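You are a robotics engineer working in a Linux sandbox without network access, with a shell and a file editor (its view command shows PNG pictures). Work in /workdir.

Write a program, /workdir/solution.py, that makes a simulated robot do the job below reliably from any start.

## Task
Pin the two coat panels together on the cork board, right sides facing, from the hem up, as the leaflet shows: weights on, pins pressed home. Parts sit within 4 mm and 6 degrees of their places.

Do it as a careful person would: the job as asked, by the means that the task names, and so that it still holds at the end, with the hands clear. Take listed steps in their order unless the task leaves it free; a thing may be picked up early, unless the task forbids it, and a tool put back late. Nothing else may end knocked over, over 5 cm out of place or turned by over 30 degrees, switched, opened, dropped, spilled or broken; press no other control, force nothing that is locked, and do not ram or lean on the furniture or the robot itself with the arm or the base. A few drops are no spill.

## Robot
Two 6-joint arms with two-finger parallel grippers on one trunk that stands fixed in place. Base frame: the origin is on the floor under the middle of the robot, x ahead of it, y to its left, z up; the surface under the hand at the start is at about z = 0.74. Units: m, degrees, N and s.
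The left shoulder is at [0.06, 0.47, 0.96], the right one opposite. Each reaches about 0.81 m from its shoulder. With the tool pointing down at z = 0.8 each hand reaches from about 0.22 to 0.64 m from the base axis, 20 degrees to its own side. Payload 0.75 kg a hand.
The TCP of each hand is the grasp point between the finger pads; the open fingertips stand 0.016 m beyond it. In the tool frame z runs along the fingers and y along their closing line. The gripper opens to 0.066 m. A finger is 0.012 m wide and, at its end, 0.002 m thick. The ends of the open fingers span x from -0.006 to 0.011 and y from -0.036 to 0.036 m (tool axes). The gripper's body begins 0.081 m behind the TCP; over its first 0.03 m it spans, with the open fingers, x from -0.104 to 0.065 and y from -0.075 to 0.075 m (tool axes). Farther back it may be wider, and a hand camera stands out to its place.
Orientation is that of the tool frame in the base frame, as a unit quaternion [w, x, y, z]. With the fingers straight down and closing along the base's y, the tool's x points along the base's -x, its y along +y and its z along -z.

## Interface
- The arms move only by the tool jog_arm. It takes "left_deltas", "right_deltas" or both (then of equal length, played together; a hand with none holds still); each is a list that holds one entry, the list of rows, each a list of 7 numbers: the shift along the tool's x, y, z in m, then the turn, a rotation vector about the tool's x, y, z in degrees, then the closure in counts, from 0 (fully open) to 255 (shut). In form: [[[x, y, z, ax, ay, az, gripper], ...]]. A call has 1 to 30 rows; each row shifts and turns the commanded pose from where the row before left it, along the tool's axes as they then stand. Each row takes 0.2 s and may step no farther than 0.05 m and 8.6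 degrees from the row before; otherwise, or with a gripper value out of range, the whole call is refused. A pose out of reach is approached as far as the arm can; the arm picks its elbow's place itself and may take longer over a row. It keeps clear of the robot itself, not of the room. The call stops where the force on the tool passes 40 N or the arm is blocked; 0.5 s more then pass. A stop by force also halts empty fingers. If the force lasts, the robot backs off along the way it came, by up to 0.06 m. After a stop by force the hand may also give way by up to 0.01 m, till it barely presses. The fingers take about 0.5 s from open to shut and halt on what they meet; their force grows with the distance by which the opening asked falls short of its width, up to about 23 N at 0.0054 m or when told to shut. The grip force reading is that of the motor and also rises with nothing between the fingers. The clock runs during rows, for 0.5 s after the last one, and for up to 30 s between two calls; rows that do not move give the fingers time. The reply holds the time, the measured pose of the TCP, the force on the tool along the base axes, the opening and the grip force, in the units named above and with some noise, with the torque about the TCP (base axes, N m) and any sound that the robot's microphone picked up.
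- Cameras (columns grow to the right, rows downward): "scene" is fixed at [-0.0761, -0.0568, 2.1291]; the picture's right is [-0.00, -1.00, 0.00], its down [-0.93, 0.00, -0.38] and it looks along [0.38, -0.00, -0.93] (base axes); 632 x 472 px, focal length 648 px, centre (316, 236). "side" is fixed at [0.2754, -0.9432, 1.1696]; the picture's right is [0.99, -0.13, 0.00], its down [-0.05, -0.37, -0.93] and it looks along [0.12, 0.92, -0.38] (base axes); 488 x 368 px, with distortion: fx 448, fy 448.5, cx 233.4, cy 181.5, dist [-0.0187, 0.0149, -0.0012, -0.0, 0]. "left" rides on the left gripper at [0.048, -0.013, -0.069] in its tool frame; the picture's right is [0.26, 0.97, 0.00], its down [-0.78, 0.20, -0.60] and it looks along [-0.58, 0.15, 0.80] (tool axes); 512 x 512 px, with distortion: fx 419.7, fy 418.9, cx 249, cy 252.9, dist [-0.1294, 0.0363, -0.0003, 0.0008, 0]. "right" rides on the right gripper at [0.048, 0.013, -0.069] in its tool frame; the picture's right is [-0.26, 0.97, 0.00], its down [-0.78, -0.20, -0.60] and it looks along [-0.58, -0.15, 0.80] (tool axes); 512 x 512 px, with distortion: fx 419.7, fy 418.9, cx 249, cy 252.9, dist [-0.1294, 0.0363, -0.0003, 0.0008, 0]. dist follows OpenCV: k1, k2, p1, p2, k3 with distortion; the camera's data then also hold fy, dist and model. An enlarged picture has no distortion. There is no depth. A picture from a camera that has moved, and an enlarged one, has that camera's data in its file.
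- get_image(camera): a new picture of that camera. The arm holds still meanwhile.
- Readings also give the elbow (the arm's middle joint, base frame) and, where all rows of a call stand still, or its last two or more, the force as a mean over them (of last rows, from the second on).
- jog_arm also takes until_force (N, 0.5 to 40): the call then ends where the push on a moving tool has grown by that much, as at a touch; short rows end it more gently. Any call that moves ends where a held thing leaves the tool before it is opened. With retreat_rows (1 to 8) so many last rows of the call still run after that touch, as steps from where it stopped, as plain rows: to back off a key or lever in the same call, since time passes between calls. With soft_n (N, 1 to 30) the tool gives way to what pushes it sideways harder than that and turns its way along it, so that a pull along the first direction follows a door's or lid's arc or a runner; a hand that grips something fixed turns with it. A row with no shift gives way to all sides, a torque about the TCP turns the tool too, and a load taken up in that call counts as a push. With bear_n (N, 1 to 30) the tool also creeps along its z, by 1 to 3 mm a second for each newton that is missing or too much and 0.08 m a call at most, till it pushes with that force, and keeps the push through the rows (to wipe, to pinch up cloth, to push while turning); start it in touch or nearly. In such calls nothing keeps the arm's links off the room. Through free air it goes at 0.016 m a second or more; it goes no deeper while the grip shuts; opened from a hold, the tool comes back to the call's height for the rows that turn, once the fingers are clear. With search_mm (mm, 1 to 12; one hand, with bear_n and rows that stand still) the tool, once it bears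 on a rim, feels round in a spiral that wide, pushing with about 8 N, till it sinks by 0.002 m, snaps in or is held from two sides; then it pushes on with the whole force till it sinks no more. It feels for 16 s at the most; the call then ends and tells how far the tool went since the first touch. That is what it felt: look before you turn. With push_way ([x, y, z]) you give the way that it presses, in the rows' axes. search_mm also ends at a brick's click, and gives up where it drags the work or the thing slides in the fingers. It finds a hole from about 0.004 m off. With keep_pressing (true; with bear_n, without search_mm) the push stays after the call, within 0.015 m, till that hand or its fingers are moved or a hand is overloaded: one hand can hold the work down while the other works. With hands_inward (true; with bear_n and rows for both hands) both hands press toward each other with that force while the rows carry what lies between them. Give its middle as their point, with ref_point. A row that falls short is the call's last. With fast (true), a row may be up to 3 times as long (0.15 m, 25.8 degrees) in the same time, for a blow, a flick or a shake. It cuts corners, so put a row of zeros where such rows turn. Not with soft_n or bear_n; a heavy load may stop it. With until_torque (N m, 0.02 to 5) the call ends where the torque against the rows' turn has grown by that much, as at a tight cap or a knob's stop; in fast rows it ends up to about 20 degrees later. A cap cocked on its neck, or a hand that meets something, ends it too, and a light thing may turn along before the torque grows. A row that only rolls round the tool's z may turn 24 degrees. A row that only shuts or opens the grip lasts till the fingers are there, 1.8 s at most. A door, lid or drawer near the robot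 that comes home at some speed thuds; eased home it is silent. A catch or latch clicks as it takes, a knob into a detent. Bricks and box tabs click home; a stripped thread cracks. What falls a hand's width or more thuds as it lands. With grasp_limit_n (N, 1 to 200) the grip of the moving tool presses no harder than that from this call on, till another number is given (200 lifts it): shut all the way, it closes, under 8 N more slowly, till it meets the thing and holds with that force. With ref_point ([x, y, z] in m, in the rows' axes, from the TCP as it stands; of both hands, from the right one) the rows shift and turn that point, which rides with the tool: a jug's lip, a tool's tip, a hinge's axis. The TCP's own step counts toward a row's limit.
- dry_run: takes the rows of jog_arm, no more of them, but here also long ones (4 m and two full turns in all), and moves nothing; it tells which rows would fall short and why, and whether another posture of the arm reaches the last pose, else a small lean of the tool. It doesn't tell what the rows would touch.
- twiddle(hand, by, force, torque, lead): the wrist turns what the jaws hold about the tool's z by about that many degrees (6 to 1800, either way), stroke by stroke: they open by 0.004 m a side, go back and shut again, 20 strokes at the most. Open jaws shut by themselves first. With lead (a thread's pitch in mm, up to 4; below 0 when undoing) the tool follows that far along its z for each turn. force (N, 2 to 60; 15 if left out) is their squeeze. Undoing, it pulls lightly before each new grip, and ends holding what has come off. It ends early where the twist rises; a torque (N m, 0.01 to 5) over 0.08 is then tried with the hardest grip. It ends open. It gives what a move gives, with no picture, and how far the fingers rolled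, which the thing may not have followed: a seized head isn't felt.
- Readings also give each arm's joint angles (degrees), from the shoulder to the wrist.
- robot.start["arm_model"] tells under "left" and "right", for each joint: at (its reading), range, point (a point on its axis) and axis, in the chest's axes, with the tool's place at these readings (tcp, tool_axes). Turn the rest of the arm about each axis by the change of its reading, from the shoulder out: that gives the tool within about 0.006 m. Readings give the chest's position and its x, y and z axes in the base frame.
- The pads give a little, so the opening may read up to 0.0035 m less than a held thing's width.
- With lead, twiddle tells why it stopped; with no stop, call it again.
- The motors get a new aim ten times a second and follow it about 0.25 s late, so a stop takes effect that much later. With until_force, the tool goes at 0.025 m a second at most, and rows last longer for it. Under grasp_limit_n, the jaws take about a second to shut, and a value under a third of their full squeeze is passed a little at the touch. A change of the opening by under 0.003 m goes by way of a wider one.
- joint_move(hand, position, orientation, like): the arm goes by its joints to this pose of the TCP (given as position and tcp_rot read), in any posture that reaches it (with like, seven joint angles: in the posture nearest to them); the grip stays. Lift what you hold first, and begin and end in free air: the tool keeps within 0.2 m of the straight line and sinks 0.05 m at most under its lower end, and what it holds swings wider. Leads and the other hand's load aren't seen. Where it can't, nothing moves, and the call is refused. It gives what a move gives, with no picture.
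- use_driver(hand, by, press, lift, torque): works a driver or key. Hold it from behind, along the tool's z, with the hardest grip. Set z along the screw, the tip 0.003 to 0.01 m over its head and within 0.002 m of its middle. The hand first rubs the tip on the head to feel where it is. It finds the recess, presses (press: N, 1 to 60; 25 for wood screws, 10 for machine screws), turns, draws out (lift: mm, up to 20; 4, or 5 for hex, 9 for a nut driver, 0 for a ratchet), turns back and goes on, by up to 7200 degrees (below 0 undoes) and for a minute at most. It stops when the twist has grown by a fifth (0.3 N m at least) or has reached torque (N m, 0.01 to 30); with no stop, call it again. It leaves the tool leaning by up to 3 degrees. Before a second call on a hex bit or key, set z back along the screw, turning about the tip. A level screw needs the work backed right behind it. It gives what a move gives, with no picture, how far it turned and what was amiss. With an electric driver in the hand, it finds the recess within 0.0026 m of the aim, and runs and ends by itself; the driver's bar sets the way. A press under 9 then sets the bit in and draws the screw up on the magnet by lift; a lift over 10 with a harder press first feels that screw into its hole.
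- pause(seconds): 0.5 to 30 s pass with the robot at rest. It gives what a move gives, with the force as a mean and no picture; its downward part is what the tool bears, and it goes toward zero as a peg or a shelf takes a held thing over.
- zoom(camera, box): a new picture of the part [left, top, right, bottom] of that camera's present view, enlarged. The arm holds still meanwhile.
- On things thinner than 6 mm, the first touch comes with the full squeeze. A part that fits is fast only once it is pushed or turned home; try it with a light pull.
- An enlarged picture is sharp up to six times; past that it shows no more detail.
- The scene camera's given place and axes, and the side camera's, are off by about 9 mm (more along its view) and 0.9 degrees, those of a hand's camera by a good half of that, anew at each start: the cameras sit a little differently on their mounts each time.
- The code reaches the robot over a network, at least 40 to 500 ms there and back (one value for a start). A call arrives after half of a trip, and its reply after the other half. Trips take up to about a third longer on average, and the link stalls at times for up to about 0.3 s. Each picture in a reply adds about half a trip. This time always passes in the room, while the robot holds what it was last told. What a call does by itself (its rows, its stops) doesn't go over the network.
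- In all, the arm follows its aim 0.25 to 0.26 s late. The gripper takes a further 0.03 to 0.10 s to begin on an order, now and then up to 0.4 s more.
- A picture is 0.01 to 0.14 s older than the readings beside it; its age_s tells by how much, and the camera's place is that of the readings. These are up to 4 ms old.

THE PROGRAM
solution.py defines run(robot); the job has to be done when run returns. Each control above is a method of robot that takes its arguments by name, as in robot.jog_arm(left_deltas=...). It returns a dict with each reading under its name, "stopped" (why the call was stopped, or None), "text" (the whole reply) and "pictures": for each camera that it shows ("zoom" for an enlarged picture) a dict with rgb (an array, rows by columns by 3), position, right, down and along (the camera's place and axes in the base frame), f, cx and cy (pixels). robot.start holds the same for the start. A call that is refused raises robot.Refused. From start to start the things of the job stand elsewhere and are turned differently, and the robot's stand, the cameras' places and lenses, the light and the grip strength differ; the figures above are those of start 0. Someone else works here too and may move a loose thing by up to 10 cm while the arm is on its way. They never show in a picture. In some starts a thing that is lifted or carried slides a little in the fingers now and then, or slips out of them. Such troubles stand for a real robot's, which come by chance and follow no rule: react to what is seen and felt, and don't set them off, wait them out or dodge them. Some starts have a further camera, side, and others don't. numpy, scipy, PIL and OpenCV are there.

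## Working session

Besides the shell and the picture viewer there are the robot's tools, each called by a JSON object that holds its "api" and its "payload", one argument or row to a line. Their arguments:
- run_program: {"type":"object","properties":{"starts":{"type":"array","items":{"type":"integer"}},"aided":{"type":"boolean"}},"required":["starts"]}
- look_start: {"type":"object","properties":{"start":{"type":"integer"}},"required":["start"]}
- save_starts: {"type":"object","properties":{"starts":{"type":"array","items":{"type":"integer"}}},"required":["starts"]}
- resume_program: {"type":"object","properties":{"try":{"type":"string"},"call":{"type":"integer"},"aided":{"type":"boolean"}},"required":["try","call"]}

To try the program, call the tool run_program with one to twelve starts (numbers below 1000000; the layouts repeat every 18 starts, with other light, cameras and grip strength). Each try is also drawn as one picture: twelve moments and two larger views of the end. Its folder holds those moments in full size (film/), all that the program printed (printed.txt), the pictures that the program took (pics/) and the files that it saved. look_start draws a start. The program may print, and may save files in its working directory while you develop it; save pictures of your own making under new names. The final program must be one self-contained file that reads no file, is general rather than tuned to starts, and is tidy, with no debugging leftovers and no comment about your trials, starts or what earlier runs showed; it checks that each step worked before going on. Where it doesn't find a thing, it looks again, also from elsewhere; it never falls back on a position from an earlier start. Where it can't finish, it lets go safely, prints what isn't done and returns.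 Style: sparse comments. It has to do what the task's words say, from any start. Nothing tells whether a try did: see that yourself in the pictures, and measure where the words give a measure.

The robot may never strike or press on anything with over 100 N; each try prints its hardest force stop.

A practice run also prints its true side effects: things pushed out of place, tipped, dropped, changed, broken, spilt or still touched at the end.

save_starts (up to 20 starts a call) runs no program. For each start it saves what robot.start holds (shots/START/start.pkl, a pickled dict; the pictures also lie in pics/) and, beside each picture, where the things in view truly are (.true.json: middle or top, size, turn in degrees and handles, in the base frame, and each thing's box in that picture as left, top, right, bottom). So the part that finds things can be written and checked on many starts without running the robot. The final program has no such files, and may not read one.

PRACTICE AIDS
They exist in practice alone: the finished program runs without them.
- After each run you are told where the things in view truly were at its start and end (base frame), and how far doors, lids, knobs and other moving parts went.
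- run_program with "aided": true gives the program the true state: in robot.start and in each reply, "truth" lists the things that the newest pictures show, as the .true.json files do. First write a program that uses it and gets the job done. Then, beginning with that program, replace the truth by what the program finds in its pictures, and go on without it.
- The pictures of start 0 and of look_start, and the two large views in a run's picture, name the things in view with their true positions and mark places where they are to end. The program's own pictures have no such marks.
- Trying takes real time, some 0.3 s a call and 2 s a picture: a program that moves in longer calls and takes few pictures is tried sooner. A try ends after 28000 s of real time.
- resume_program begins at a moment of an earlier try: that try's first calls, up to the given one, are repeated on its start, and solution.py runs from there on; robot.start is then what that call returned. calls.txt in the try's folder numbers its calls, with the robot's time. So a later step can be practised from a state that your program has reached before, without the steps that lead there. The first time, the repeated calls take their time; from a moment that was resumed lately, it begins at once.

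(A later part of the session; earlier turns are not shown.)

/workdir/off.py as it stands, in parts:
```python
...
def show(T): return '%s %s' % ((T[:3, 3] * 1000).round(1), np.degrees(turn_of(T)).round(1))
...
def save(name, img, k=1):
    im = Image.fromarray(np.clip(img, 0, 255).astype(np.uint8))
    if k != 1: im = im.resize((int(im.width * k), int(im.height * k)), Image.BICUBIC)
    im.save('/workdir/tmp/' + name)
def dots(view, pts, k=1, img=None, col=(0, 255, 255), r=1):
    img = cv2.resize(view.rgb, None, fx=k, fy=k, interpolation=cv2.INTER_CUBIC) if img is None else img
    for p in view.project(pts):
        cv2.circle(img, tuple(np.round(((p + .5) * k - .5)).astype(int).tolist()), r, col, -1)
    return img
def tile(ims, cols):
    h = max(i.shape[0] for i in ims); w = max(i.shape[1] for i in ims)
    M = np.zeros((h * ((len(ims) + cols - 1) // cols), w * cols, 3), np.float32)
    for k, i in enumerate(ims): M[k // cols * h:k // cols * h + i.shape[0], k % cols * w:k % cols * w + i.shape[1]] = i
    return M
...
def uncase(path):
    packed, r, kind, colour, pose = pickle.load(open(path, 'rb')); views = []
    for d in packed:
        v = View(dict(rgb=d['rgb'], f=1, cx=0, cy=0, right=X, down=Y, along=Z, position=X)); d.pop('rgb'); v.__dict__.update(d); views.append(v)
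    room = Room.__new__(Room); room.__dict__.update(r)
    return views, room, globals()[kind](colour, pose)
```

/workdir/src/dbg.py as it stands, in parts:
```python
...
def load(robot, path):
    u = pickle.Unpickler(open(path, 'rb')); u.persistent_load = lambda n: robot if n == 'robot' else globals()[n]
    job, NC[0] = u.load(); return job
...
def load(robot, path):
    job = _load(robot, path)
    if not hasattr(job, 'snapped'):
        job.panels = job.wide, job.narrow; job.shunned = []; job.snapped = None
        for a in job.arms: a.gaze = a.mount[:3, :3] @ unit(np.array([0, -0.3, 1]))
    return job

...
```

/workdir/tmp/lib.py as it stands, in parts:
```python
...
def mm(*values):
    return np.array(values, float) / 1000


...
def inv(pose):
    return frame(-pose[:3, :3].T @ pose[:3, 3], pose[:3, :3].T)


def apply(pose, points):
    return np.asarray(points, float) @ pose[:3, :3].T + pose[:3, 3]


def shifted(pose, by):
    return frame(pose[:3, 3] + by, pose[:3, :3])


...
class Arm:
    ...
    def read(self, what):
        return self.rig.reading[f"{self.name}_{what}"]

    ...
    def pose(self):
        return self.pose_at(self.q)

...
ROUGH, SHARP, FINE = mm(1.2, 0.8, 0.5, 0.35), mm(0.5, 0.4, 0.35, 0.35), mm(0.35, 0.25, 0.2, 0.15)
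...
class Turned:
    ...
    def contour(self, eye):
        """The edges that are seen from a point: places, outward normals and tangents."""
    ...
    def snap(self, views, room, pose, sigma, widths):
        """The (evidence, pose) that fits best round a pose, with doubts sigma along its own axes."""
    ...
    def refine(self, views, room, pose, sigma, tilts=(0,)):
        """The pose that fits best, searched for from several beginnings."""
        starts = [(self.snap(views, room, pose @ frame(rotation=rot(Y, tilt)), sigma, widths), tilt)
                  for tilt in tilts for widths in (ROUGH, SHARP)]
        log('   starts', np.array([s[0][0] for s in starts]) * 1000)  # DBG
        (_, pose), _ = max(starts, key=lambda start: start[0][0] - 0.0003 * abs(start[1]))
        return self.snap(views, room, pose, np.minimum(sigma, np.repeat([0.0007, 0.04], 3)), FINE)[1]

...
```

View /workdir/tmp/m.png

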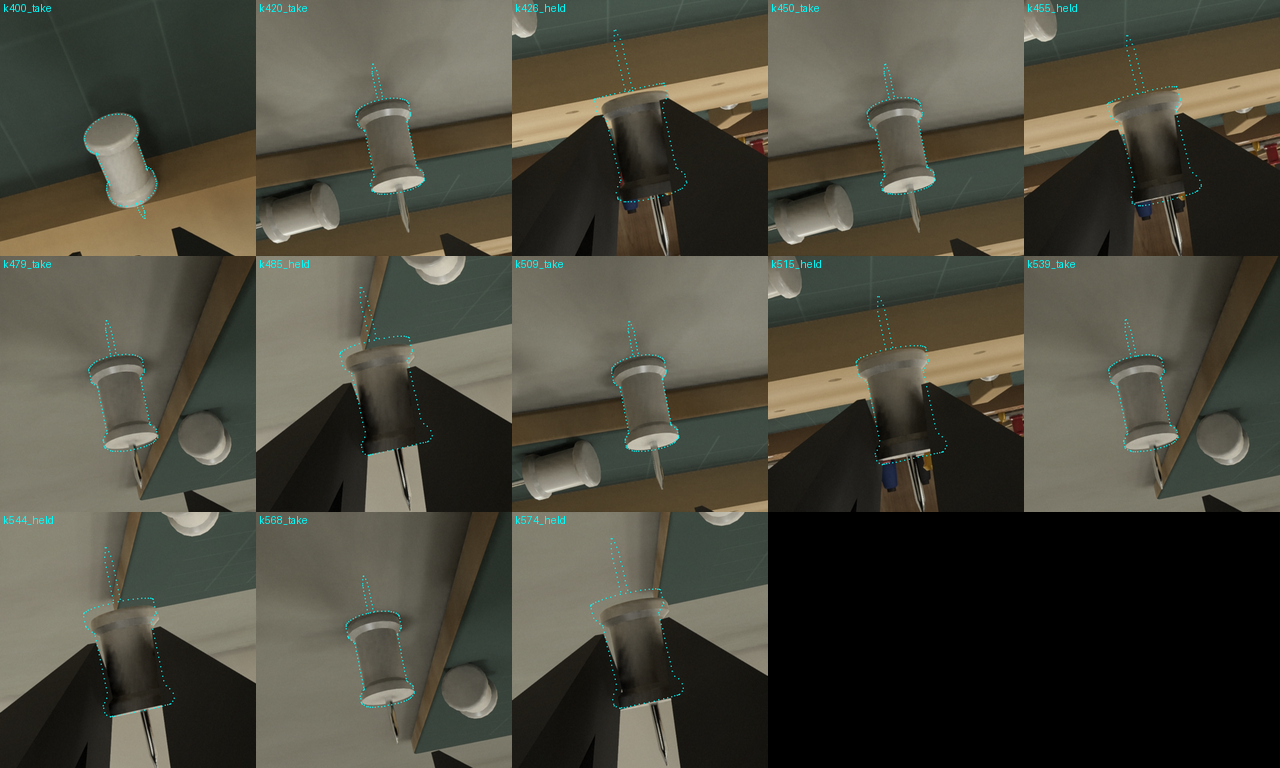

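```bash
cd /workdir && for s in 39 37 48; do echo == $s; grep -E "tug|lever|FAILURE|inspect.*pin" runs/045_start$s/log.txt | tr -s ' ' | sed -E 's/^\[([0-9]+) [0-9\/]+\]/\1/; s/\[ /[/g; s/ \]/]/g' | awk '/lever/{f=1} f' | grep -v lever | head -22; done
```

```text
== 39
365 inspect white pin [-13.21 -372.46 24.] now [-1.01 -0.51 0.] 1.744
371 tug [-3.17 3.18 4.5] [1.2, 2.1, -7.3] 10.0
373 tug [-3.63 4.14 5.51] [-2.1, 2.0, -8.3] 10.2
375 tug [-4.29 3.77 7.82] [6.0, 3.9, -9.7] 10.4
377 tug [-1.13 0.64 10.6] [1.1, 0.4, -0.3] 3.9
379 tug [4.78 2.56 32.11] [-0.5, -0.3, -0.9] 3.9
379 FAILURE the white pin was stuck in the block
398 inspect white pin [15.64 -357.12 24.] now [-0.08 -0.31 -0.01] 1.022
403 tug [0.07 0.1 4.13] [-0.1, -0.1, -1.3] 9.9
404 tug [-0.02 0.26 10.66] [0.1, -0.3, -0.9] 9.9
406 FAILURE the white pin slipped
431 inspect white pin [16.82 -357.05 24.] now [-0.53 -0.07 -0.] 1.783
435 tug [-0.75 -0.17 2.49] [3.7, 1.0, -2.2] 9.9
436 tug [-1.22 -1.14 11.45] [-0.8, 0.4, -1.1] 9.9
438 FAILURE the white pin slipped
463 inspect white pin [16.44 -356.69 24.] now [-0.24 -0.28 -0.01] 1.602
468 tug [0.54 -0.05 5.03] [0.5, -0.7, -1.1] 9.8
469 tug [0.31 -0.29 12.56] [1.6, 1.0, -0.7] 9.8
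492 inspect white pin [-84.45 -356.87 24.] now [-1.02 -0.33 0.] 1.224
496 tug [0.51 -0.04 5.7] [1.4, -1.0, -1.3] 10.0
497 tug [1.22 1.13 11.82] [0.2, 0.5, -2.2] 10.0
524 inspect red pin [-84.95 -279.7 5.5] now [-0.15 -0.56 -0.] 0.417
== 37
317 inspect white pin [37.6 -343.4 24.] now [-1.21 -0.71 0.] 1.356
323 tug [-1.34 -2.06 2.18] [2.7, 0.4, -6.6] 9.6
325 tug [-2.07 -2.74 2.42] [-0.3, -1.0, -9.9] 9.6
327 tug [-2.02 -3.49 2.27] [-0.5, -0.5, -5.5] 9.6
329 tug [-2.14 -3.29 2.26] [1.9, -1.6, -6.2] 9.6
331 tug [-1.63 -1.94 4.61] [-0.9, -0.6, -2.9] 9.6
333 tug [0.57 -0.49 13.02] [-0.1, 0.7, -0.8] 9.6
335 tug [0.64 0.27 19.12] [-1.1, -0.1, -0.2] 9.6
335 FAILURE the white pin was stuck in the block
361 inspect white pin [-59.02 -312.47 24.] now [0.13 0.66 -0.01] 1.629
366 tug [0.04 -0.3 2.13] [3.1, 1.3, -1.9] 9.6
367 tug [-0.92 -0.52 9.64] [-0.5, -0.4, -1.2] 9.6
396 inspect white pin [-63.27 -398.48 5.5] now [0.18 0.26 0.] 0.18
426 inspect white pin [-80.38 -422.12 5.5] now [0.35 0. 0.] 0.176
459 inspect red pin [-153.33 -332.96 5.5] now [0.41 0.3 -0.] 0.614
488 inspect white pin [1.73 -199.88 5.5] now [-3.44 -6.63 0.] 166.51
488 FAILURE the white pin is not where it was
506 inspect white pin [27.65 -139.21 5.5] now [-0.03 0.07 -0.] 0.325
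536 inspect white pin [39.45 -430.17 5.5] now [-0.02 0.12 0.] 0.925
553 inspect white pin [-130. -190. 5.5] now [-0.95 1.29 0.] 0.067
584 inspect white pin [120.92 -425.96 5.5] now [-0.11 -0.38 0.] 0.524
602 inspect white pin [-130. -190. 5.5] now [-1.53 0.11 -0.] 0.012
== 48
324 inspect white pin [-14.85 -338.19 24.] now [0.92 -0.47 0.] 0.861
329 tug [-3.29 0.69 2.48] [0.9, 0.6, -9.8] 9.9
331 tug [-3.51 1.29 2.75] [-2.0, 0.5, -9.3] 10.1
333 tug [-3.54 2.07 2.4] [-1.3, 1.2, -8.3] 10.1
335 tug [-3.56 2.06 2.6] [-1.3, 2.7, -9.0] 10.1
337 tug [-1.12 -0.73 6.54] [-1.2, -0.5, -2.9] 9.9
339 tug [0.9 -0.67 19.] [0.1, -0.3, 0.1] 9.9
339 FAILURE the white pin was stuck in the block
366 inspect white pin [15.39 -357.57 23.99] now [-0.49 0.99 0.01] 1.695
370 tug [-0.32 0.28 6.78] [0.0, 0.0, -0.4] 10.1
371 tug [-0.18 0.17 11.68] [6.2, -0.6, -1.9] 10.1
400 inspect white pin [124.91 -242.28 5.5] now [0.19 0.37 0.] 0.294
430 inspect red pin [173.32 -283.4 5.5] now [0.2 -0.12 -0.] 0.052
449 inspect red pin [0. -160. 5.5] now [0.34 0.24 -0.] 0.215
479 inspect white pin [114.96 -413.7 5.5] now [0.19 0.16 0.] 0.108
494 inspect white pin [0. -160. 5.5] now [-1. 0.68 -0.] 0.188
522 inspect white pin [-0.25 -200.87 5.5] now [0.3 0.37 -0.] 0.146
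539 inspect white pin [0. -160. 5.5] now [-1.92 -0.3 0.] 0.206
574 inspect white pin [-56.1 -283.31 5.5] now [0.09 0.55 0.] 0.948
593 inspect white pin [0. -200. 5.5] now [-0.61 1.7 0.] 0.124
629 inspect red pin [-137.5 -304.18 5.5] now [1.5 -0.06 -0.] 0.99
647 inspect red pin [0. -200. 5.5] now [0.06 1.87 -0.] 0.582
```

```bash
cd /workdir && ls shots; cat > tmp/t1.py <<'E'
import json,glob,numpy as np
seen={}
for d in sorted(glob.glob('/workdir/shots/*'),key=lambda s:int(s.split('/')[-1]))+['/workdir/start0']:
    n=int(d.split('/')[-1].replace('start',''))
    if n%18 in seen: continue
    fs=glob.glob(d+'/pics/*.true.json')
    if not fs: continue
    seen[n%18]=1
    T={}
    for f in fs:
        t=json.load(open(f)); t=t if isinstance(t,list) else t.get('things',t)
        for x in t: T[(x['name'],tuple(x['centre']))]=x
    T=list(T.values())
    b=[t for t in T if 'pinning' in t['name']][0]
    a=np.radians(b['yaw']+90); R=np.array([[np.cos(a),np.sin(a),0],[-np.sin(a),np.cos(a),0],[0,0,1]])
    out=[]
    for t in T:
        if 'pin' in t['name'] and 'pinning' not in t['name'] and 'tilt' in t:
            c=R@(np.array(t['centre'])-(*b['centre'][:2],.749))*1000
            if not (abs(t['tilt'])<4 and abs(c[2]-24)<2.5): out.append('%s/%d'%(c.round().astype(int),t['tilt']))
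    print(n%18,b['centre'][:2],round(b['yaw']+90),' '.join(out))
E
python3 tmp/t1.py | sort -n | tr -s ' '
```

```text
0
1
10
100
1000
1003
101
1018
102
11
12
13
14
15
16
17
18
19
2
20
28
3
37
38
4
5
6
7
8
9
0 [0.44, -0.04] 0 [-110 -313 19]/0 [-143 -368 5]/90 [ -80 -274 5]/90 [ -59 -423 5]/90 [ -25 -284 5]/90 [ 58 -421 5]/90 [ 61 -272 5]/90 [ 97 -396 5]/90 [ 144 -340 5]/90
1 [0.54, 0.06] 0 [-133 -333 19]/10 [ -76 -423 5]/90 [ -60 -313 19]/0 [ -62 -394 5]/90 [ -10 -313 19]/0 [ 34 -428 5]/90 [ 36 -342 20]/6 [ 115 -428 5]/90 [ 127 -323 5]/90
2 [0.44, 0.01] 0 [-175 -307 5]/90 [-163 -406 5]/90 [ -95 -270 5]/90 [ -6 -411 5]/90 [ -14 -286 5]/90 [ 49 -398 6]/90 [ 41 -262 5]/90 [ 77 -391 5]/90 [ 124 -322 5]/90
3 [0.54, 0.01] 0 [ -81 -283 5]/90 [ -85 -358 19]/0 [ -35 -262 5]/90 [ -14 -371 19]/4 [ 15 -276 5]/90 [ 15 -358 19]/0 [ 40 -313 19]/0 [ 138 -410 5]/90 [ 58 -258 5]/90
4 [0.44, -0.04] 0 [-140 -297 6]/90 [ -91 -449 -4]/90 [ -73 -279 6]/90 [ -17 -406 6]/90 [ -34 -260 6]/90 [ 31 -401 6]/90 [ 73 -266 6]/90 [ 68 -416 6]/90 [ 117 -327 5]/90
5 [0.54, 0.01] 0 [ -77 -251 5]/90 [-128 -396 5]/90 [ -47 -287 5]/90 [ -54 -396 5]/90 [ -10 -313 19]/0 [ 51 -415 5]/90 [ 94 -298 20]/0 [ 119 -417 5]/90 [ 127 -259 5]/90
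6 [0.49, -0.04] 0 [-138 -332 6]/90 [-104 -423 5]/90 [ -60 -313 19]/0 [ -37 -392 5]/90 [ -10 -313 19]/0 [ 15 -358 19]/0 [ 40 -313 19]/0 [ 116 -418 5]/90 [ 120 -275 5]/90
7 [0.44, 0.06] 0 [-136 -262 5]/90 [-171 -344 5]/90 [ -76 -275 5]/90 [ -48 -401 5]/90 [ -10 -312 19]/0 [ 17 -436 5]/90 [ 40 -312 19]/0 [ 76 -401 5]/90 [ 127 -320 5]/90
8 [0.49, 0.01] 0 [-157 -310 5]/90 [ -86 -438 5]/90 [ -85 -281 5]/90 [ -39 -459 -4]/90 [ -44 -276 5]/90 [ 19 -430 5]/90 [ 19 -270 6]/90 [ 55 -420 5]/90 [ 144 -288 5]/90
9 [0.49, 0.01] 0 [-112 -264 6]/90 [-186 -350 -4]/90 [ -68 -251 6]/90 [ -25 -392 6]/90 [ -38 -280 6]/90 [ 15 -358 19]/0 [ 40 -313 19]/0 [ 46 -388 6]/90 [ 70 -269 6]/90
10 [0.49, -0.04] 0 [-117 -272 5]/90 [-174 -343 5]/90 [ -56 -292 14]/90 [ -85 -432 5]/90 [ -10 -313 19]/0 [ 2 -455 5]/180 [ 40 -313 19]/0 [ 31 -431 6]/90 [ 112 -284 5]/90
11 [0.54, 0.06] 0 [-172 -277 5]/90 [ -64 -408 5]/90 [ -84 -259 5]/90 [ -35 -358 19]/0 [ -44 -263 5]/90 [ -13 -385 5]/90 [ 52 -281 5]/90 [ 56 -421 5]/90 [ 135 -291 5]/90
12 [0.44, -0.04] 0 [-138 -299 5]/90 [ -74 -400 6]/90 [ -51 -284 5]/90 [ -14 -340 20]/0 [ 10 -246 5]/90 [ 15 -358 19]/0 [ 129 -246 5]/90 [ 110 -412 5]/90 [ 170 -279 6]/90
13 [0.44, 0.06] 0 [-148 -335 5]/90 [-161 -361 5]/90 [ -60 -313 19]/0 [ -78 -389 6]/90 [ -19 -283 5]/90 [ -2 -441 5]/90 [ 40 -313 19]/0 [ 36 -409 5]/90 [ 126 -287 5]/90
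14 [0.44, 0.06] 0 [-147 -340 5]/90 [ -82 -426 5]/90 [ -60 -313 19]/0 [ -8 -400 5]/90 [ -22 -268 5]/90 [ 31 -385 5]/90 [ 37 -294 19]/3 [ 135 -395 6]/90 [ 75 -283 5]/90
15 [0.44, -0.09] 0 [-124 -257 6]/90 [ -85 -358 19]/0 [ -60 -313 19]/0 [ -18 -389 6]/90 [ -25 -265 6]/90 [ 15 -358 19]/0 [ 133 -315 6]/90 [ 125 -355 6]/90 [ 240 -270 -3]/90
16 [0.54, 0.01] 0 [-143 -257 5]/90 [-146 -421 5]/90 [ -60 -313 19]/0 [ -84 -405 5]/90 [ -10 -313 19]/0 [ 26 -382 5]/90 [ 19 -308 20]/0 [ 53 -461 -4]/90 [ 126 -343 5]/90
17 [0.44, 0.06] 0 [-139 -299 5]/90 [ -77 -404 5]/90 [ -63 -279 5]/90 [ 10 -430 5]/90 [ -14 -333 19]/6 [ 57 -418 5]/90 [ 40 -313 19]/0 [ 126 -423 5]/90 [ 144 -283 5]/90
```

```bash
cd /workdir && cat exp/pry.py; ls exp; for d in runs/044*; do echo == $d; grep -E "tug|FAILURE|TRUTH" $d/log.txt | tr -s ' ' | sed -E 's/^\[([0-9]+) [0-9\/]+\]/\1/; s/\[ /[/g; s/ \]/]/g; s/TRUTH.*board/board/' | cut -c1-100 | head -14; done
```

```text
START = None
WEDGED = mm((36,-342),(-14,-371),(94,-298),(-56,-290),(-14,-340),(37,-294),(19,-308),(-14,-333))
def wedged(job):
    return min((t for t in job.loose if isinstance(t, Pin)), key=lambda t: norm((WEDGED - t.pose[:2, 3]) * (3, 1)).min())
def run(robot):
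    if START: job = load(robot, '/workdir/runs/%s/step2.pkl' % START)
    else:
        job = Job(robot); job.survey(); job.calibrate(job.right); dump(job, 'step2')
    def take(pin):
        holds = [(c + 5 * (not f), job.right, w, h) for f in (True, False) for c, w, h in pin.grasps(f)]
        try: job.take(*job.pickups([pin], holds, 1)[0][1:]); log('TAKEN')
        except Failure as e: log('FAILURE', e)
    pin = wedged(job)
    take(pin); job.recover(); truth(job, True)
    for p in [t for t in job.loose if isinstance(t, Pin) and t.pose[2, 2] > .9][:1]: take(p)
    log('END')
ba.py
base0.py
drag.py
e1.py
e10.py
e2.py
e3.py
e4.py
e5.py
e6.py
e7.py
e8.py
e9.py
fit.py
fit2.py
full.py
geo.py
grid.py
ortho.py
pry.py
reg.py
tips.py
wedge.py
wedge2.py
wedge3.py
wedge4.py
== runs/044_start1
42 tug [-0.83 -0.4 0.26] [9.3, 1.7, -3.7] 9.9
43 tug [-0.82 -0.43 0.34] [7.9, 3.0, -4.2] 9.9
56 tug [-0.13 -1.8 3.91] [3.0, -0.3, -3.0] 9.9
58 tug [-0.81 -2.9 3.86] [-5.5, -2.3, -1.7] 9.9
60 tug [-1.54 -4.13 3.81] [1.0, -1.5, -0.9] 9.9
62 tug [-1.4 -4.13 3.29] [3.7, -1.4, -2.3] 9.9
64 tug [-1.65 -3.89 2.79] [5.3, -2.0, -3.8] 9.9
66 tug [-1.09 -2.55 5.17] [2.5, -0.6, -0.9] 9.9
68 tug [-1.57 -0.23 18.22] [-0.7, 0.0, -0.8] 9.9
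68 FAILURE the white pin was stuck in the block
90 TRUTH side [3 216 12] 0/0 front [2 -189 12] 180/180 b[-36 324 13]/0 b[102 413 13]/0 p[-148 -333 3
98 tug [-0.1 -1.37 2.83] [0.3, -0.3, -3.2] 9.8
99 tug [-0.3 -1.14 11.48] [0.7, -0.7, -0.8] 9.8
== runs/044_start10
40 tug [-0.29 -0.97 1.62] [5.7, 3.3, -4.4] 10.1
41 tug [-0.38 -0.78 2.9] [8.2, 4.3, -11.0] 10.1
42 tug [-0.22 -0.76 3.18] [6.0, 4.4, -4.4] 10.1
43 tug [-0.57 -0.87 3.9] [8.0, 2.8, -10.2] 10.1
43 FAILURE there is no way to free the white pin
64 TRUTH side [1 215 12] -1/0 front [-3 -190 12] 179/180 b[-39 417 13]/0 b[84 322 13]/0 p[-124 -271 
71 tug [-0.46 -0.23 3.72] [1.5, 0.5, -2.7] 10.1
72 tug [-0.55 -0.15 9.59] [0.5, 0.3, -2.1] 10.1
== runs/044_start12
45 tug [-0.22 -0.01 0.17] [6.3, 2.0, -8.1] 9.9
46 tug [-0.21 -0.07 0.33] [2.1, 1.2, -4.1] 9.9
57 tug [-0.54 0.78 2.4] [5.1, 1.8, -9.4] 9.9
59 tug [-1.3 1.75 2.66] [2.4, 0.6, -10.5] 9.9
61 tug [-1.13 2.39 2.8] [1.2, 0.6, -9.4] 10.2
63 tug [-1.75 2.54 2.55] [2.1, 1.4, -9.7] 10.2
65 tug [-0.04 0.63 4.88] [1.1, 1.3, -2.8] 9.9
67 tug [1.07 -0.18 9.55] [0.0, 1.2, -0.3] 9.9
69 tug [0.8 0.38 19.38] [-0.2, 0.2, -1.0] 9.9
69 FAILURE the white pin was stuck in the block
92 TRUTH side [3 216 12] 0/0 front [3 -189 12] 180/180 b[-71 452 10]/28 b[39 458 8]/18 p[-139 -299 3
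100 tug [-0.92 -0.11 4.57] [1.2, -0.1, -0.6] 9.6
101 tug [-1.04 -0.33 10.47] [5.1, 0.4, -1.5] 9.6
== runs/044_start14
44 tug [-0.81 1.09 4.66] [-1.0, 0.7, 0.2] 9.7
45 tug [0.03 1.18 11.57] [-0.7, -0.7, -0.5] 9.7
70 TRUTH side [3 216 12] 0/0 front [3 -189 12] 180/180 b[-52 398 13]/0 b[19 397 13]/0 p[-147 -340 2]
73 FAILURE the white pin is not where it was
== runs/044_start16
39 tug [-0.03 0.02 0.09] [17.1, 0.7, 0.4] 10.1
40 tug [-0.16 -0.01 0.25] [0.6, 3.7, -3.7] 10.1
53 tug [-0.23 -1.39 2.34] [2.5, 0.0, -6.4] 10.1
55 tug [-0.67 -2.77 3.22] [-0.5, -2.3, -7.1] 10.4
57 tug [-0.93 -3.16 3.11] [2.0, -2.4, -5.9] 10.4
59 tug [-1.29 -3.82 2.44] [-1.3, -0.8, -3.3] 10.1
61 tug [-1.26 -3.55 3.44] [0.1, -2.6, -1.7] 10.1
63 tug [0.05 0.76 7.85] [0.7, -0.7, -1.8] 10.1
65 tug [-0.21 -0.01 17.12] [0.1, 0.9, -0.8] 10.1
65 FAILURE the white pin was stuck in the block
87 TRUTH side [3 216 12] 0/0 front [3 -189 12] 180/180 b[-149 370 13]/0 b[45 401 13]/0 p[-143 -257 3
95 tug [-0.21 -1.26 5.15] [-0.7, -0.6, -1.2] 10.1
96 tug [0.25 0.58 11.65] [-0.8, -0.2, -1.3] 10.1
== runs/044_start17
41 tug [-0.8 -0.76 0.75] [5.8, 3.1, -6.5] 10.2
42 tug [-0.88 -0.99 0.92] [5.0, 2.6, -7.2] 10.2
54 tug [-0.19 -2.21 2.98] [3.5, 0.7, -7.1] 9.9
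56 tug [-0.54 -3.4 3.8] [2.7, -1.9, -6.0] 9.9
58 tug [-1.17 -3.83 3.58] [2.0, -3.3, -6.1] 9.9
60 tug [-1.24 -4.09 3.76] [-1.5, -2.6, -6.1] 9.9
62 tug [-0.93 -1.85 5.45] [0.6, 0.3, -2.4] 9.9
64 tug [0.52 0.36 17.91] [1.2, -0.6, -0.2] 9.9
64 FAILURE the red pin was stuck in the block
85 TRUTH side [3 266 12] 0/0 front [2 -139 12] 180/180 b[-59 502 9]/26 b[78 376 13]/0 p[-140 -249 3]
93 tug [-0.23 -0.4 5.18] [0.9, 0.8, -0.9] 10.2
94 tug [-0.09 -0.98 10.78] [0.1, 0.2, -1.5] 10.2
== runs/044_start3
43 tug [-0.77 -0.13 0.31] [8.0, 1.3, -8.5] 9.9
44 tug [-1.18 -0.23 0.51] [6.6, 1.5, -8.4] 9.9
55 tug [-0.64 0.2 4.59] [3.8, 2.2, -3.5] 9.9
57 tug [-2.61 2.33 6.43] [-2.6, 0.4, -2.9] 9.9
59 tug [-6.3 2.1 7.84] [0.4, 2.0, -7.2] 9.9
61 tug [-5.95 3.41 6.12] [-2.7, 2.2, -3.2] 9.9
63 tug [-5.91 3.5 8.59] [-2.5, 5.5, -3.8] 9.9
65 tug [-2.17 0.76 7.97] [1.9, 0.8, -1.1] 9.7
67 tug [-1.21 -0.07 16.74] [0.1, 0.3, -1.0] 9.7
67 FAILURE the white pin was stuck in the block
90 TRUTH side [2 215 12] 0/0 front [-1 -190 12] 180/180 b[-45 399 13]/0 b[28 429 13]/0 p[-86 -283 3]
98 tug [-0.54 -0.05 5.84] [-0.1, 0.4, 0.2] 9.9
99 tug [1.07 0.81 13.3] [-0.2, 0.2, -0.4] 9.9
== runs/044_start5
41 tug [-0.74 -0.63 0.4] [3.3, 0.8, -5.8] 10.1
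42 tug [-0.61 -0.89 0.49] [0.0, -1.1, -3.7] 10.1
53 tug [-1.38 0.43 2.91] [4.5, 2.2, -6.6] 9.6
55 tug [-1.83 -1.2 3.03] [-2.4, -0.4, -5.7] 9.6
57 tug [-2.23 -1.66 2.7] [-5.3, -1.2, -6.1] 9.6
59 tug [-2.39 -2.09 2.38] [3.1, 1.2, -5.2] 9.6
61 tug [-2.35 -3.08 1.93] [5.0, -2.3, -5.5] 9.6
63 tug [-1.07 -0.06 5.15] [2.3, -0.1, -2.1] 9.6
65 tug [-1.12 0.44 18.75] [-0.1, -0.1, -1.6] 9.6
65 FAILURE the white pin was stuck in the block
86 TRUTH side [3 216 12] 0/0 front [2 -189 12] 180/180 b[-89 327 13]/0 b[83 455 9]/21 p[-77 -251 3]/
94 tug [-0.13 -0.14 5.7] [2.4, -0.8, 0.3] 10.1
95 tug [0.33 -0.26 11.91] [1.6, 0.0, -0.5] 10.1
```

```bash
cd /workdir && cat > tmp/t2.py <<'E'
exec(open('/workdir/off.py').read())
v1,room,pin=uncase('runs/045_start46/c389_inspect.pkl'); v2,_,pin2=uncase('runs/045_start46/c400_inspect.pkl')
ims=[]
for z in (0,3,6,9):
    p=pin.refine(v1+v2,room,shifted(pin2.pose,mm(0,0,z)),np.array([.003,.003,.003,.1,.1,0]))
    print(z,show(p),p[:3,2],pin.snap(v1+v2,room,p,np.array([.0003]*3+[.01,.01,0]),FINE)[0])
    ims+=[dots(v,apply(p,pin.contour(apply(inv(p),v.pose[:3,3]))[0]),.6) for v in v1+v2]
save('m.png',tile(ims,4))
E
python3 tmp/t2.py
```

```text
   starts [80.26 81.1 ]
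0 [ -55.9 -285.4    9.7] [-68.5  68.8  69.5] [0.01 1.   0.01] 0.0760872286209282
   starts [82.4 83. ]
3 [ -55.9 -285.4    9.8] [-68.4  68.8  69.4] [0.01 1.   0.01] 0.07601763249699431
   starts [81.9  82.56]
6 [ -55.9 -285.3    9.8] [-67.9  68.5  69.5] [0.01 1.   0.02] 0.07612019179028331
   starts [73.29 77.98]
9 [ -55.9 -285.3    9.9] [-67.4  67.7  70.2] [0.   1.   0.04] 0.07493053428502512
```

View /workdir/tmp/m.png

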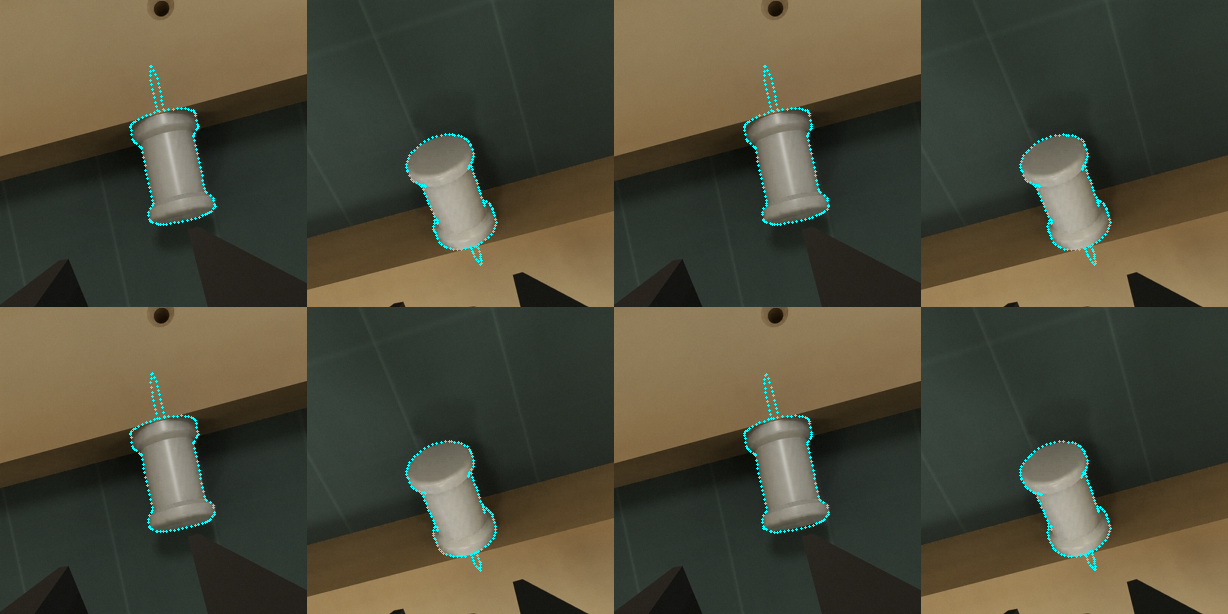

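```bash
cd /workdir && grep -h TRUTH runs/*start10/log.txt runs/*start46/log.txt | tr -s ' ' | grep -oE "^\[[0-9]+|p\[ ?-[56][0-9] -[23][089][0-9] [0-9]+\]/[0-9]+" | xargs; ls -d runs/*start10; cat exp/wedge4.py; grep -vE "fix|cheapest|seen|shown|dump" runs/042*/log.txt | tr -s ' ' | tail -32 | cut -c1-150
```

```text
[147 [187 [264 p[ -56 -292 8]/90 [313 [351 p[ -56 -292 7]/89 [376 p[ -56 -292 7]/90 [442 p[ -56 -292 6]/90 [512 [576 [579 [593 [608 [623 [638 [652 [657 [446 p[ -67 -293 8]/84 [474 p[ -67 -293 7]/84 [493 p[ -67 -293 7]/84 [515 p[ -67 -293 7]/84 [566 [589 [610 [616 [64 p[ -63 -292 11]/88 [404 p[ -56 -292 7]/90 [427 p[ -56 -292 7]/90 [456 p[ -56 -292 7]/90 [486 p[ -56 -292 7]/90 [516 p[ -56 -292 7]/90 [545 p[ -56 -292 7]/90 [575 p[ -56 -292 7]/90 [587 p[ -56 -292 7]/90
runs/030_start10
runs/034_start10
runs/035_start10
runs/042_start10
runs/044_start10
START, SIDE, TILT, MAXR = '035_start10', -1, 0, 54
WEDGED = mm((36,-342),(-14,-371),(94,-298),(-56,-290),(-14,-340),(37,-294),(19,-308),(-14,-333))
def wedged(job):
    return min((t for t in job.loose if isinstance(t, Pin)), key=lambda t: norm((WEDGED - t.pose[:2, 3]) * (3, 1)).min())
def report(job, arm, c, name):
    overlay(arm.photo(c + .028 * np.r_[np.eye(3), -np.eye(3)]), np.array([c]), 'p')
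    T = job.rig.truth; T = T if isinstance(T, list) else T.get('things', T)
    mat = lift(np.round(((job.right.shoulder @ inv(job.right.stand))[:3, 3] - (.44, .01, 0)) / .05) * .05 + (.44, .01, 0), .752)
    t = min((t for t in T if 'push pin' in t['name']), key=lambda t: norm(np.array(t['centre']) - mat - c), default=None)
    log(name, 'F', arm.read('force'), 'T', arm.read('wrist_torque'), 'o', arm.opening * 1000, *((((np.array(t['centre']) - mat) * 1000), t['tilt']) if t else ()), [t['centre'] for t in T if 'kit' in t['name']])
def run(robot):
    job = load(robot, '/workdir/runs/%s/step2.pkl' % START)
    pin, arm = wedged(job), job.right
    c = pin.pose[:3, 3]; log(show(pin.pose))
    holds = [(c, arm, w, h) for c, w, h in pin.grasps(False)]
    _, arm, pin, width, hold = job.pickups([pin], holds, 1)[0]
    hold = job.seize(arm, pin, width, hold)
    tool = arm.pose; log(show(pin.pose), pin.pose[:3, 2], 'tool', tool[:3, 2], apply(tool, TIP) * 1000)
    side(job, c); report(job, arm, c, 'gripped')
    pivot = frame(apply(pin.pose, pin.foot)); axis = np.cross(Z, pin.pose[:3, 2])
    def at(a, z=0): return shifted(pivot @ frame(rotation=rot(axis, a)) @ inv(pivot) @ tool, z * .001 * Z)
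    for a in (0, 10, 20, 30):
        arm.glide(at(a, 9), step=.003, free=False)
        for k in range(2):
            job.rig.call('pause', seconds=5); armstate(arm, at(a)); report(job, arm, c, 'rolled %d' % a)
        if (arm.pose - at(a))[2, 3] > .007: break
[53 69/1] [ -57.1 -285.1 5.5] [ 0.3 -127.2 -127.2]
[56 74/2] inspect white pin [ -57.13 -285.06 5.5 ] now [ 2.9 -1.7 0. ] 1.201
[57 75/2] r miss [-1.4 -1.4 -0.9] 0.4 F [-2 -1 -1] o 18.0
[58 76/2] r miss [ 0.2 -0.4 -0.1] 0.2 F [1 1 0] o 18.0
[59 78/2] r miss [-1.6 -0.1 -0.3] 0.6 F [-6 -2 0] o 9.4
[59 78/2] [ -54.2 -286.8 5.5] [ 1.1 126.8 126.8] [0.02 1. 0. ] tool [-0.01 -0.34 -0.94] [ -55.83 -287.29 2.49]
[60 79/2] gripped F [-6.2, -2.4, -0.4] T [0.11, -0.11, -0.04] o 9.4 [ -56. -292. 11.] 90 [[0.49, -0.04, 0.752]]
[62 88/2] r miss [-1.5 0.1 1.7] 0.6 F [ 5 2 -8] o 9.4
[63 89/2] rolled 0 F [5.2, 2.5, -8.1] T [0.28, -0.07, 0.09] o 9.4 [ -57. -292. 12.] 87 [[0.489, -0.04, 0.752]]
[64 97/2] r miss [-1.7 0.1 2. ] 0.5 F [ 5 1 -8] o 9.4
[65 98/2] rolled 0 F [4.6, 1.3, -8.5] T [0.25, -0.06, 0.04] o 9.4 [ -57. -292. 12.] 87 [[0.489, -0.04, 0.752]]
[67 108/2] r miss [-1.7 -1.1 4.9] 0.7 F [-1 -2 -6] o 9.7
[68 109/2] rolled 10 F [-1.3, -2.0, -5.7] T [0.22, -0.06, 0.12] o 9.7 [ -57. -292. 13.] 86 [[0.489, -0.04, 0.752]]
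[69 115/2] r miss [-1.7 -1. 5.3] 0.7 F [-1 -2 -5] o 9.7
[70 116/2] rolled 10 F [-1.0, -1.6, -5.4] T [0.21, -0.08, 0.07] o 9.7 [ -57. -292. 13.] 85 [[0.489, -0.04, 0.752]]
[72 123/2] r miss [ 0.1 -0.3 9.3] 0.2 F [1 0 0] o 9.7
[73 124/2] rolled 20 F [0.9, 0.5, -0.3] T [-0.05, -0.03, 0.02] o 9.7 [ -55. -290. 16.] 92 [[0.489, -0.04, 0.752]]
[74 128/2] r miss [ 0.3 -0.2 9.6] 0.2 F [ 0 0 -1] o 9.7
[75 129/3] rolled 20 F [0.0, -0.3, -0.7] T [-0.04, -0.01, 0.02] o 9.7 [ -55. -290. 17.] 92 [[0.489, -0.04, 0.752]]
```

```bash
cd /workdir && ./S 045_start44 | head -8; W=150 ./R 045_start44 325 388 "fix|cheapest|seen|board|dump|starts|[lr] miss"; ./K 045_start44 325 388 5 0.5
```

```text
== 045_start44
[387 1918/129] FAILURE the pin does not go into its hole
[498 2496/188] FAILURE the white pin slipped
[541 2636/220] FAILURE the white pin slipped
[609 2909/259] FAILURE there is no way to set the white pin
[812 3815/338] END True snaps 9
0:14@108 1:35@176 2:60@230 3:89@290 4:133@433 5:150@485 6:168@532 7:230@879 8:293@1263 9:326@1410 10:448@2250 11:477@2431 12:596@2869 13:687@3360 14:741@3596 15:792@3773 16:808@3804 17:808@3804 18:808@3804
[812 3815/338] TRUTH side [3 1 14] 0/0 front [3 -28 16] 0/0 b[0 0 31]/0 b[-1 0 31]/0 p[0 -1 21]/1 p[0 -1 20]/0 p[0 0 20]/0 p[0 0 20]/0 p[0 0 20]/0 p[1 0 21]/0 p[0 0 21]/0 p[0 0 20]/1 p[0 -1 20]/0
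326 PIN 3 [-1.19 0.65 -0.71] [0.14 -1.95]
326 shown white pin 0.614 1.0 107 [-67.5 -40.9 28.3] [1.9 0.1 -0.] [0. -0.03 1.]
326 STEP 9 set pin 3 True clock 694.7
330 narrow panel 0.797 [-0.2 0.5 0.] [0. -0. 0.1]
330 wide panel 0.99 [0.2 0.3 -0.] [-0. 0. 0.1]
330 fetch right white pin 1.074 tilt 54.0 h -0.562
333 inspect white pin [14.97 -426.86 5.5] now [0.69 -0.3 -0.] 0.085
333 shown white pin 0.844 1.0 121 [15.7 -427.2 5.5] [48.8 -94.4 -94.4] [-0.82 0.58 0.]
338 shown white pin 0.654 0.976 116 [14.3 -428.3 44.4] [-108. 36.2 104.7] [-0.8 0.6 -0.03]
338 held [0.2 -0.2 2.] [1.5 1.6 -0.] 0.01
339 REFUSED joint_move it found no way there; nothing moved
346 hole 0.75 [-0.05 -0.28 0.07]
346 hole 0.0 [0.59 -0.3 0.17]
346 sight [0.2 -0.1 1.6] [-1.3 -1.9 0.] point [1.17 0.32 10.9] axis [-1.74 -1.19]
346 shown white pin 0.398 0.643 115 [-36.1 -36.3 49.9] [0. -2.2 66.1] [-0.03 -0.02 1.]
348 poise [0.38 0.4 0.8]
349 poise [0.57 0.23 1.82]
350 press 0.5 [2.77 3.28 11.64] [-5.6, -4.3, 8.0]
355 hole 0.917 [-0.06 -0.43 0.11]
355 hole 0.0 [0.56 -0.24 0.23]
355 sight [-0.1 -0. -0.2] [0.2 3. -0.] point [-0.42 -2.29 9.02] axis [1.56 2.71]
355 shown white pin 0.456 0.619 114 [-36.6 -37.6 48.] [-1.5 2.9 65.9] [0.03 0.05 1.]
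357 poise [-0.03 0.98 0.28]
358 poise [-0.25 1.03 -0.65]
359 poise [0.92 1.22 2.66]
360 poise [-1.39 1.15 -1.]
361 poise [-0.07 -0.95 -0.19]
362 poise [0.38 -0.33 1.24]
363 press 0.5 [2.37 1.37 11.21] [-6.6, -5.5, 10.1]
368 hole 0.875 [0.05 -0.05 0.09]
368 hole 0.0 [0.48 -0.3 0.01]
368 sight [-0.2 0.1 0.3] [-0.7 0.1 -0.] point [0.06 -0.11 8.36] axis [-0.68 0.41]
368 shown white pin 0.449 0.405 114 [-36.8 -36.2 47.4] [-0.8 -0.4 65.7] [-0.01 0.01 1.]
370 poise [-0.22 0.48 0.77]
371 poise [0.4 -1.21 -1.02]
372 poise [0.64 -0.85 -0.29]
373 poise [1.85 1.22 1.57]
374 poise [0.79 -0.65 -1.03]
375 poise [1.4 -0.79 1.3]
376 poise [0.26 0.73 0.29]
377 press 0.5 [2.02 2.59 11.29] [-5.6, -5.1, 10.1]
382 hole 0.833 [0.05 -0.31 0.21]
382 hole 0.333 [-0.12 0.22 0.38]
382 sight [-0.1 -0.1 -0.7] [-0.1 -1.1 0.] point [1.26 0.16 6.57] axis [-0.73 -0.98]
382 shown white pin 0.49 0.333 116 [-35.6 -36.4 45.6] [0.5 -1.2 65.7] [-0.01 -0.02 1.]
384 poise [-1.14 -0.32 -1.45]
385 poise [0.03 -0.52 0.63]
386 press 0.5 [1.9 1.57 10.28] [-6.5, -4.9, 9.7]
387 FAILURE the pin does not go into its hole
388 TRUTH side [2 1 14] 0/0 front [2 -27 16] 0/0 b[-1 0 31]/0 b[-1 0 31]/0 p[-157 -310 2]/90 p[-1 0 20]/0 p[-85 -281 2]/90 p[-39 -459 -7]/90 p[0 0 20]
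```

View /workdir/tmp/m.png

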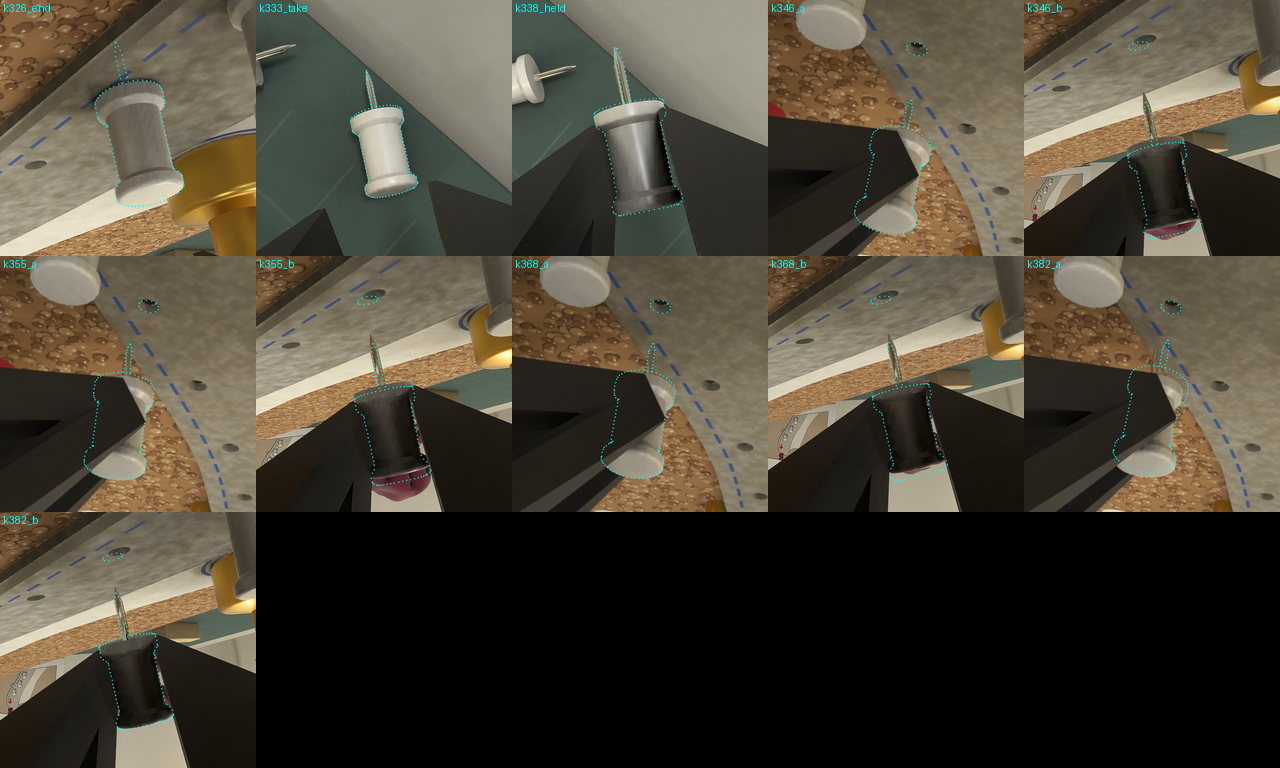

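```bash
cd /workdir && for d in runs/045*; do echo $d $(grep " hole " $d/log.txt | grep -v FAIL | awk '{printf "%s%s", $4, (NR%2?"/":" ")}'); done; W=150 ./R 045_start44 477 545 "fix|cheapest|seen|board|dump|[lr] miss|shown red|poise|TRUTH" | grep -vE "^5(1|2)[0-9] shown"; ./K 045_start44 477 545 5 0.5
```

```text
runs/045_start37 0.875/1.0 0.833/1.0 0.875/1.0 0.75/1.0 0.958/1.0 0.875/1.0 0.875/1.0 0.958/1.0 1.0/1.0
runs/045_start39 0.958/1.0 0.875/1.0 0.958/1.0 0.875/1.0 0.917/1.0 0.875/1.0 0.917/1.0
runs/045_start40 0.792/1.0 0.708/1.0 0.75/1.0 0.75/1.0 1.0/1.0 0.917/1.0 0.875/1.0 0.75/0.917 0.833/1.0
runs/045_start44 0.75/0.458 0.833/0.0 0.75/0.458 0.792/0.833 0.75/1.0 0.708/0.0 0.833/1.0 0.833/1.0 0.75/0.0 0.917/0.0 0.875/0.0 0.833/0.333 0.75/0.0 0.708/0.0 0.75/0.417 0.792/0.0 0.875/0.0 1.0/0.0 0.875/0.0 0.667/0.0 0.75/0.375 0.708/0.0 0.792/1.0
runs/045_start46 0.75/1.0 0.792/1.0 0.875/1.0 0.708/1.0 0.75/1.0
runs/045_start47 0.75/1.0 0.792/1.0 0.792/1.0 0.792/1.0 0.792/1.0 0.875/1.0 0.833/1.0 0.708/0.958 1.0/1.0
runs/045_start48 1.0/1.0 0.833/1.0 0.958/1.0 0.75/1.0 0.917/1.0 1.0/1.0 0.875/1.0 0.917/1.0 0.75/1.0
runs/045_start51 0.958/1.0 0.792/1.0 0.875/1.0 0.833/1.0 0.875/1.0 0.75/1.0 0.792/1.0 0.792/1.0 0.792/1.0 0.667/0.708 0.833/1.0
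477 starts [27.56 27.71]
477 PIN 5 [-0.4 0.97 -2.16] [2.01 0.58]
477 STEP 11 set pin 5 True clock 1035.0
481 narrow panel 0.727 [-0.1 0.5 0.] [0. -0. 0.]
481 wide panel 0.99 [0.2 0.3 -0.] [0. 0. 0.1]
481 fetch right white pin 1.314 tilt 49.0 h -0.473
484 inspect white pin [-41.89 -463. -3.5] now [-1.34 -0.31 0.] 0.957
484 shown white pin 0.655 1.0 123 [-43.2 -463.3 -3.5] [86.1 -30.9 -30.9] [-0.64 -0.77 0.]
490 starts [27.08 27.54 18.14 20.35 24.06 22.8]
490 shown white pin 0.587 1.0 116 [-41.9 -463.4 35.6] [100.8 46.9 -95.] [-0.64 -0.76 -0.06]
490 held [0.1 -0.2 0.5] [0.6 2.6 -0.] 0.01
491 REFUSED joint_move it found no way there; nothing moved
498 hole 0.792 [0.07 -0.35 0.31]
498 hole 0.0 [0. 0. 0.]
498 starts [18.89 18.22 16.19 17.69 14.32 3.77]
498 sight [1.3 -0.3 2.] [-0. -2.2 0.] point [1.78 0.43 11.68] axis [-1.13 -1.66]
498 shown white pin 0.33 0.929 116 [24.3 -27.5 50.7] [0.9 -1.9 58.6] [-0.02 -0.03 1.]
498 FAILURE the white pin slipped
503 REFUSED joint_move it found no way there; nothing moved
521 narrow panel 0.652 [-0.1 0.3 0.] [0. 0. 0.]
521 wide panel 0.993 [-0. 0.3 0.] [0. -0. 0.1]
521 loose r[-162 -306 6] w[-90 -280 5] w[57 -416 5] w[-39 -464 -3]
523 narrow panel 0.723 [-0.1 0.4 0.] [0. -0. 0.]
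523 wide panel 0.99 [0.2 0.3 -0.] [0. 0. 0.1]
523 fetch right white pin 1.301 tilt 49.0 h -0.473
526 inspect white pin [-38.75 -463.88 -3.5] now [-0.22 -0.23 -0.] 1.406
531 starts [28.18 26.7 21.5 22.42 21.87 22.37]
531 shown white pin 0.612 1.0 117 [-38.6 -464. 34.1] [103.2 48. -93.6] [-0.64 -0.76 -0.1]
531 held [0.2 -0.2 1.] [0.6 5.5 0.] 0.01
532 REFUSED joint_move it found no way there; nothing moved
541 hole 0.875 [0.2 -0.23 0.41]
541 hole 0.0 [0. 0. 0.]
541 starts [10.68 1.39 10.98 11.47 -3.23 -12.54]
541 sight [0.8 -0.3 2.3] [-0.7 -5.2 -0.] point [1.72 0.34 12.62] axis [-3.35 -3.96]
541 shown white pin 0.274 1.0 116 [23.5 -28.3 51.5] [1.9 -5.1 58.4] [-0.06 -0.07 1.]
541 FAILURE the white pin slipped
```

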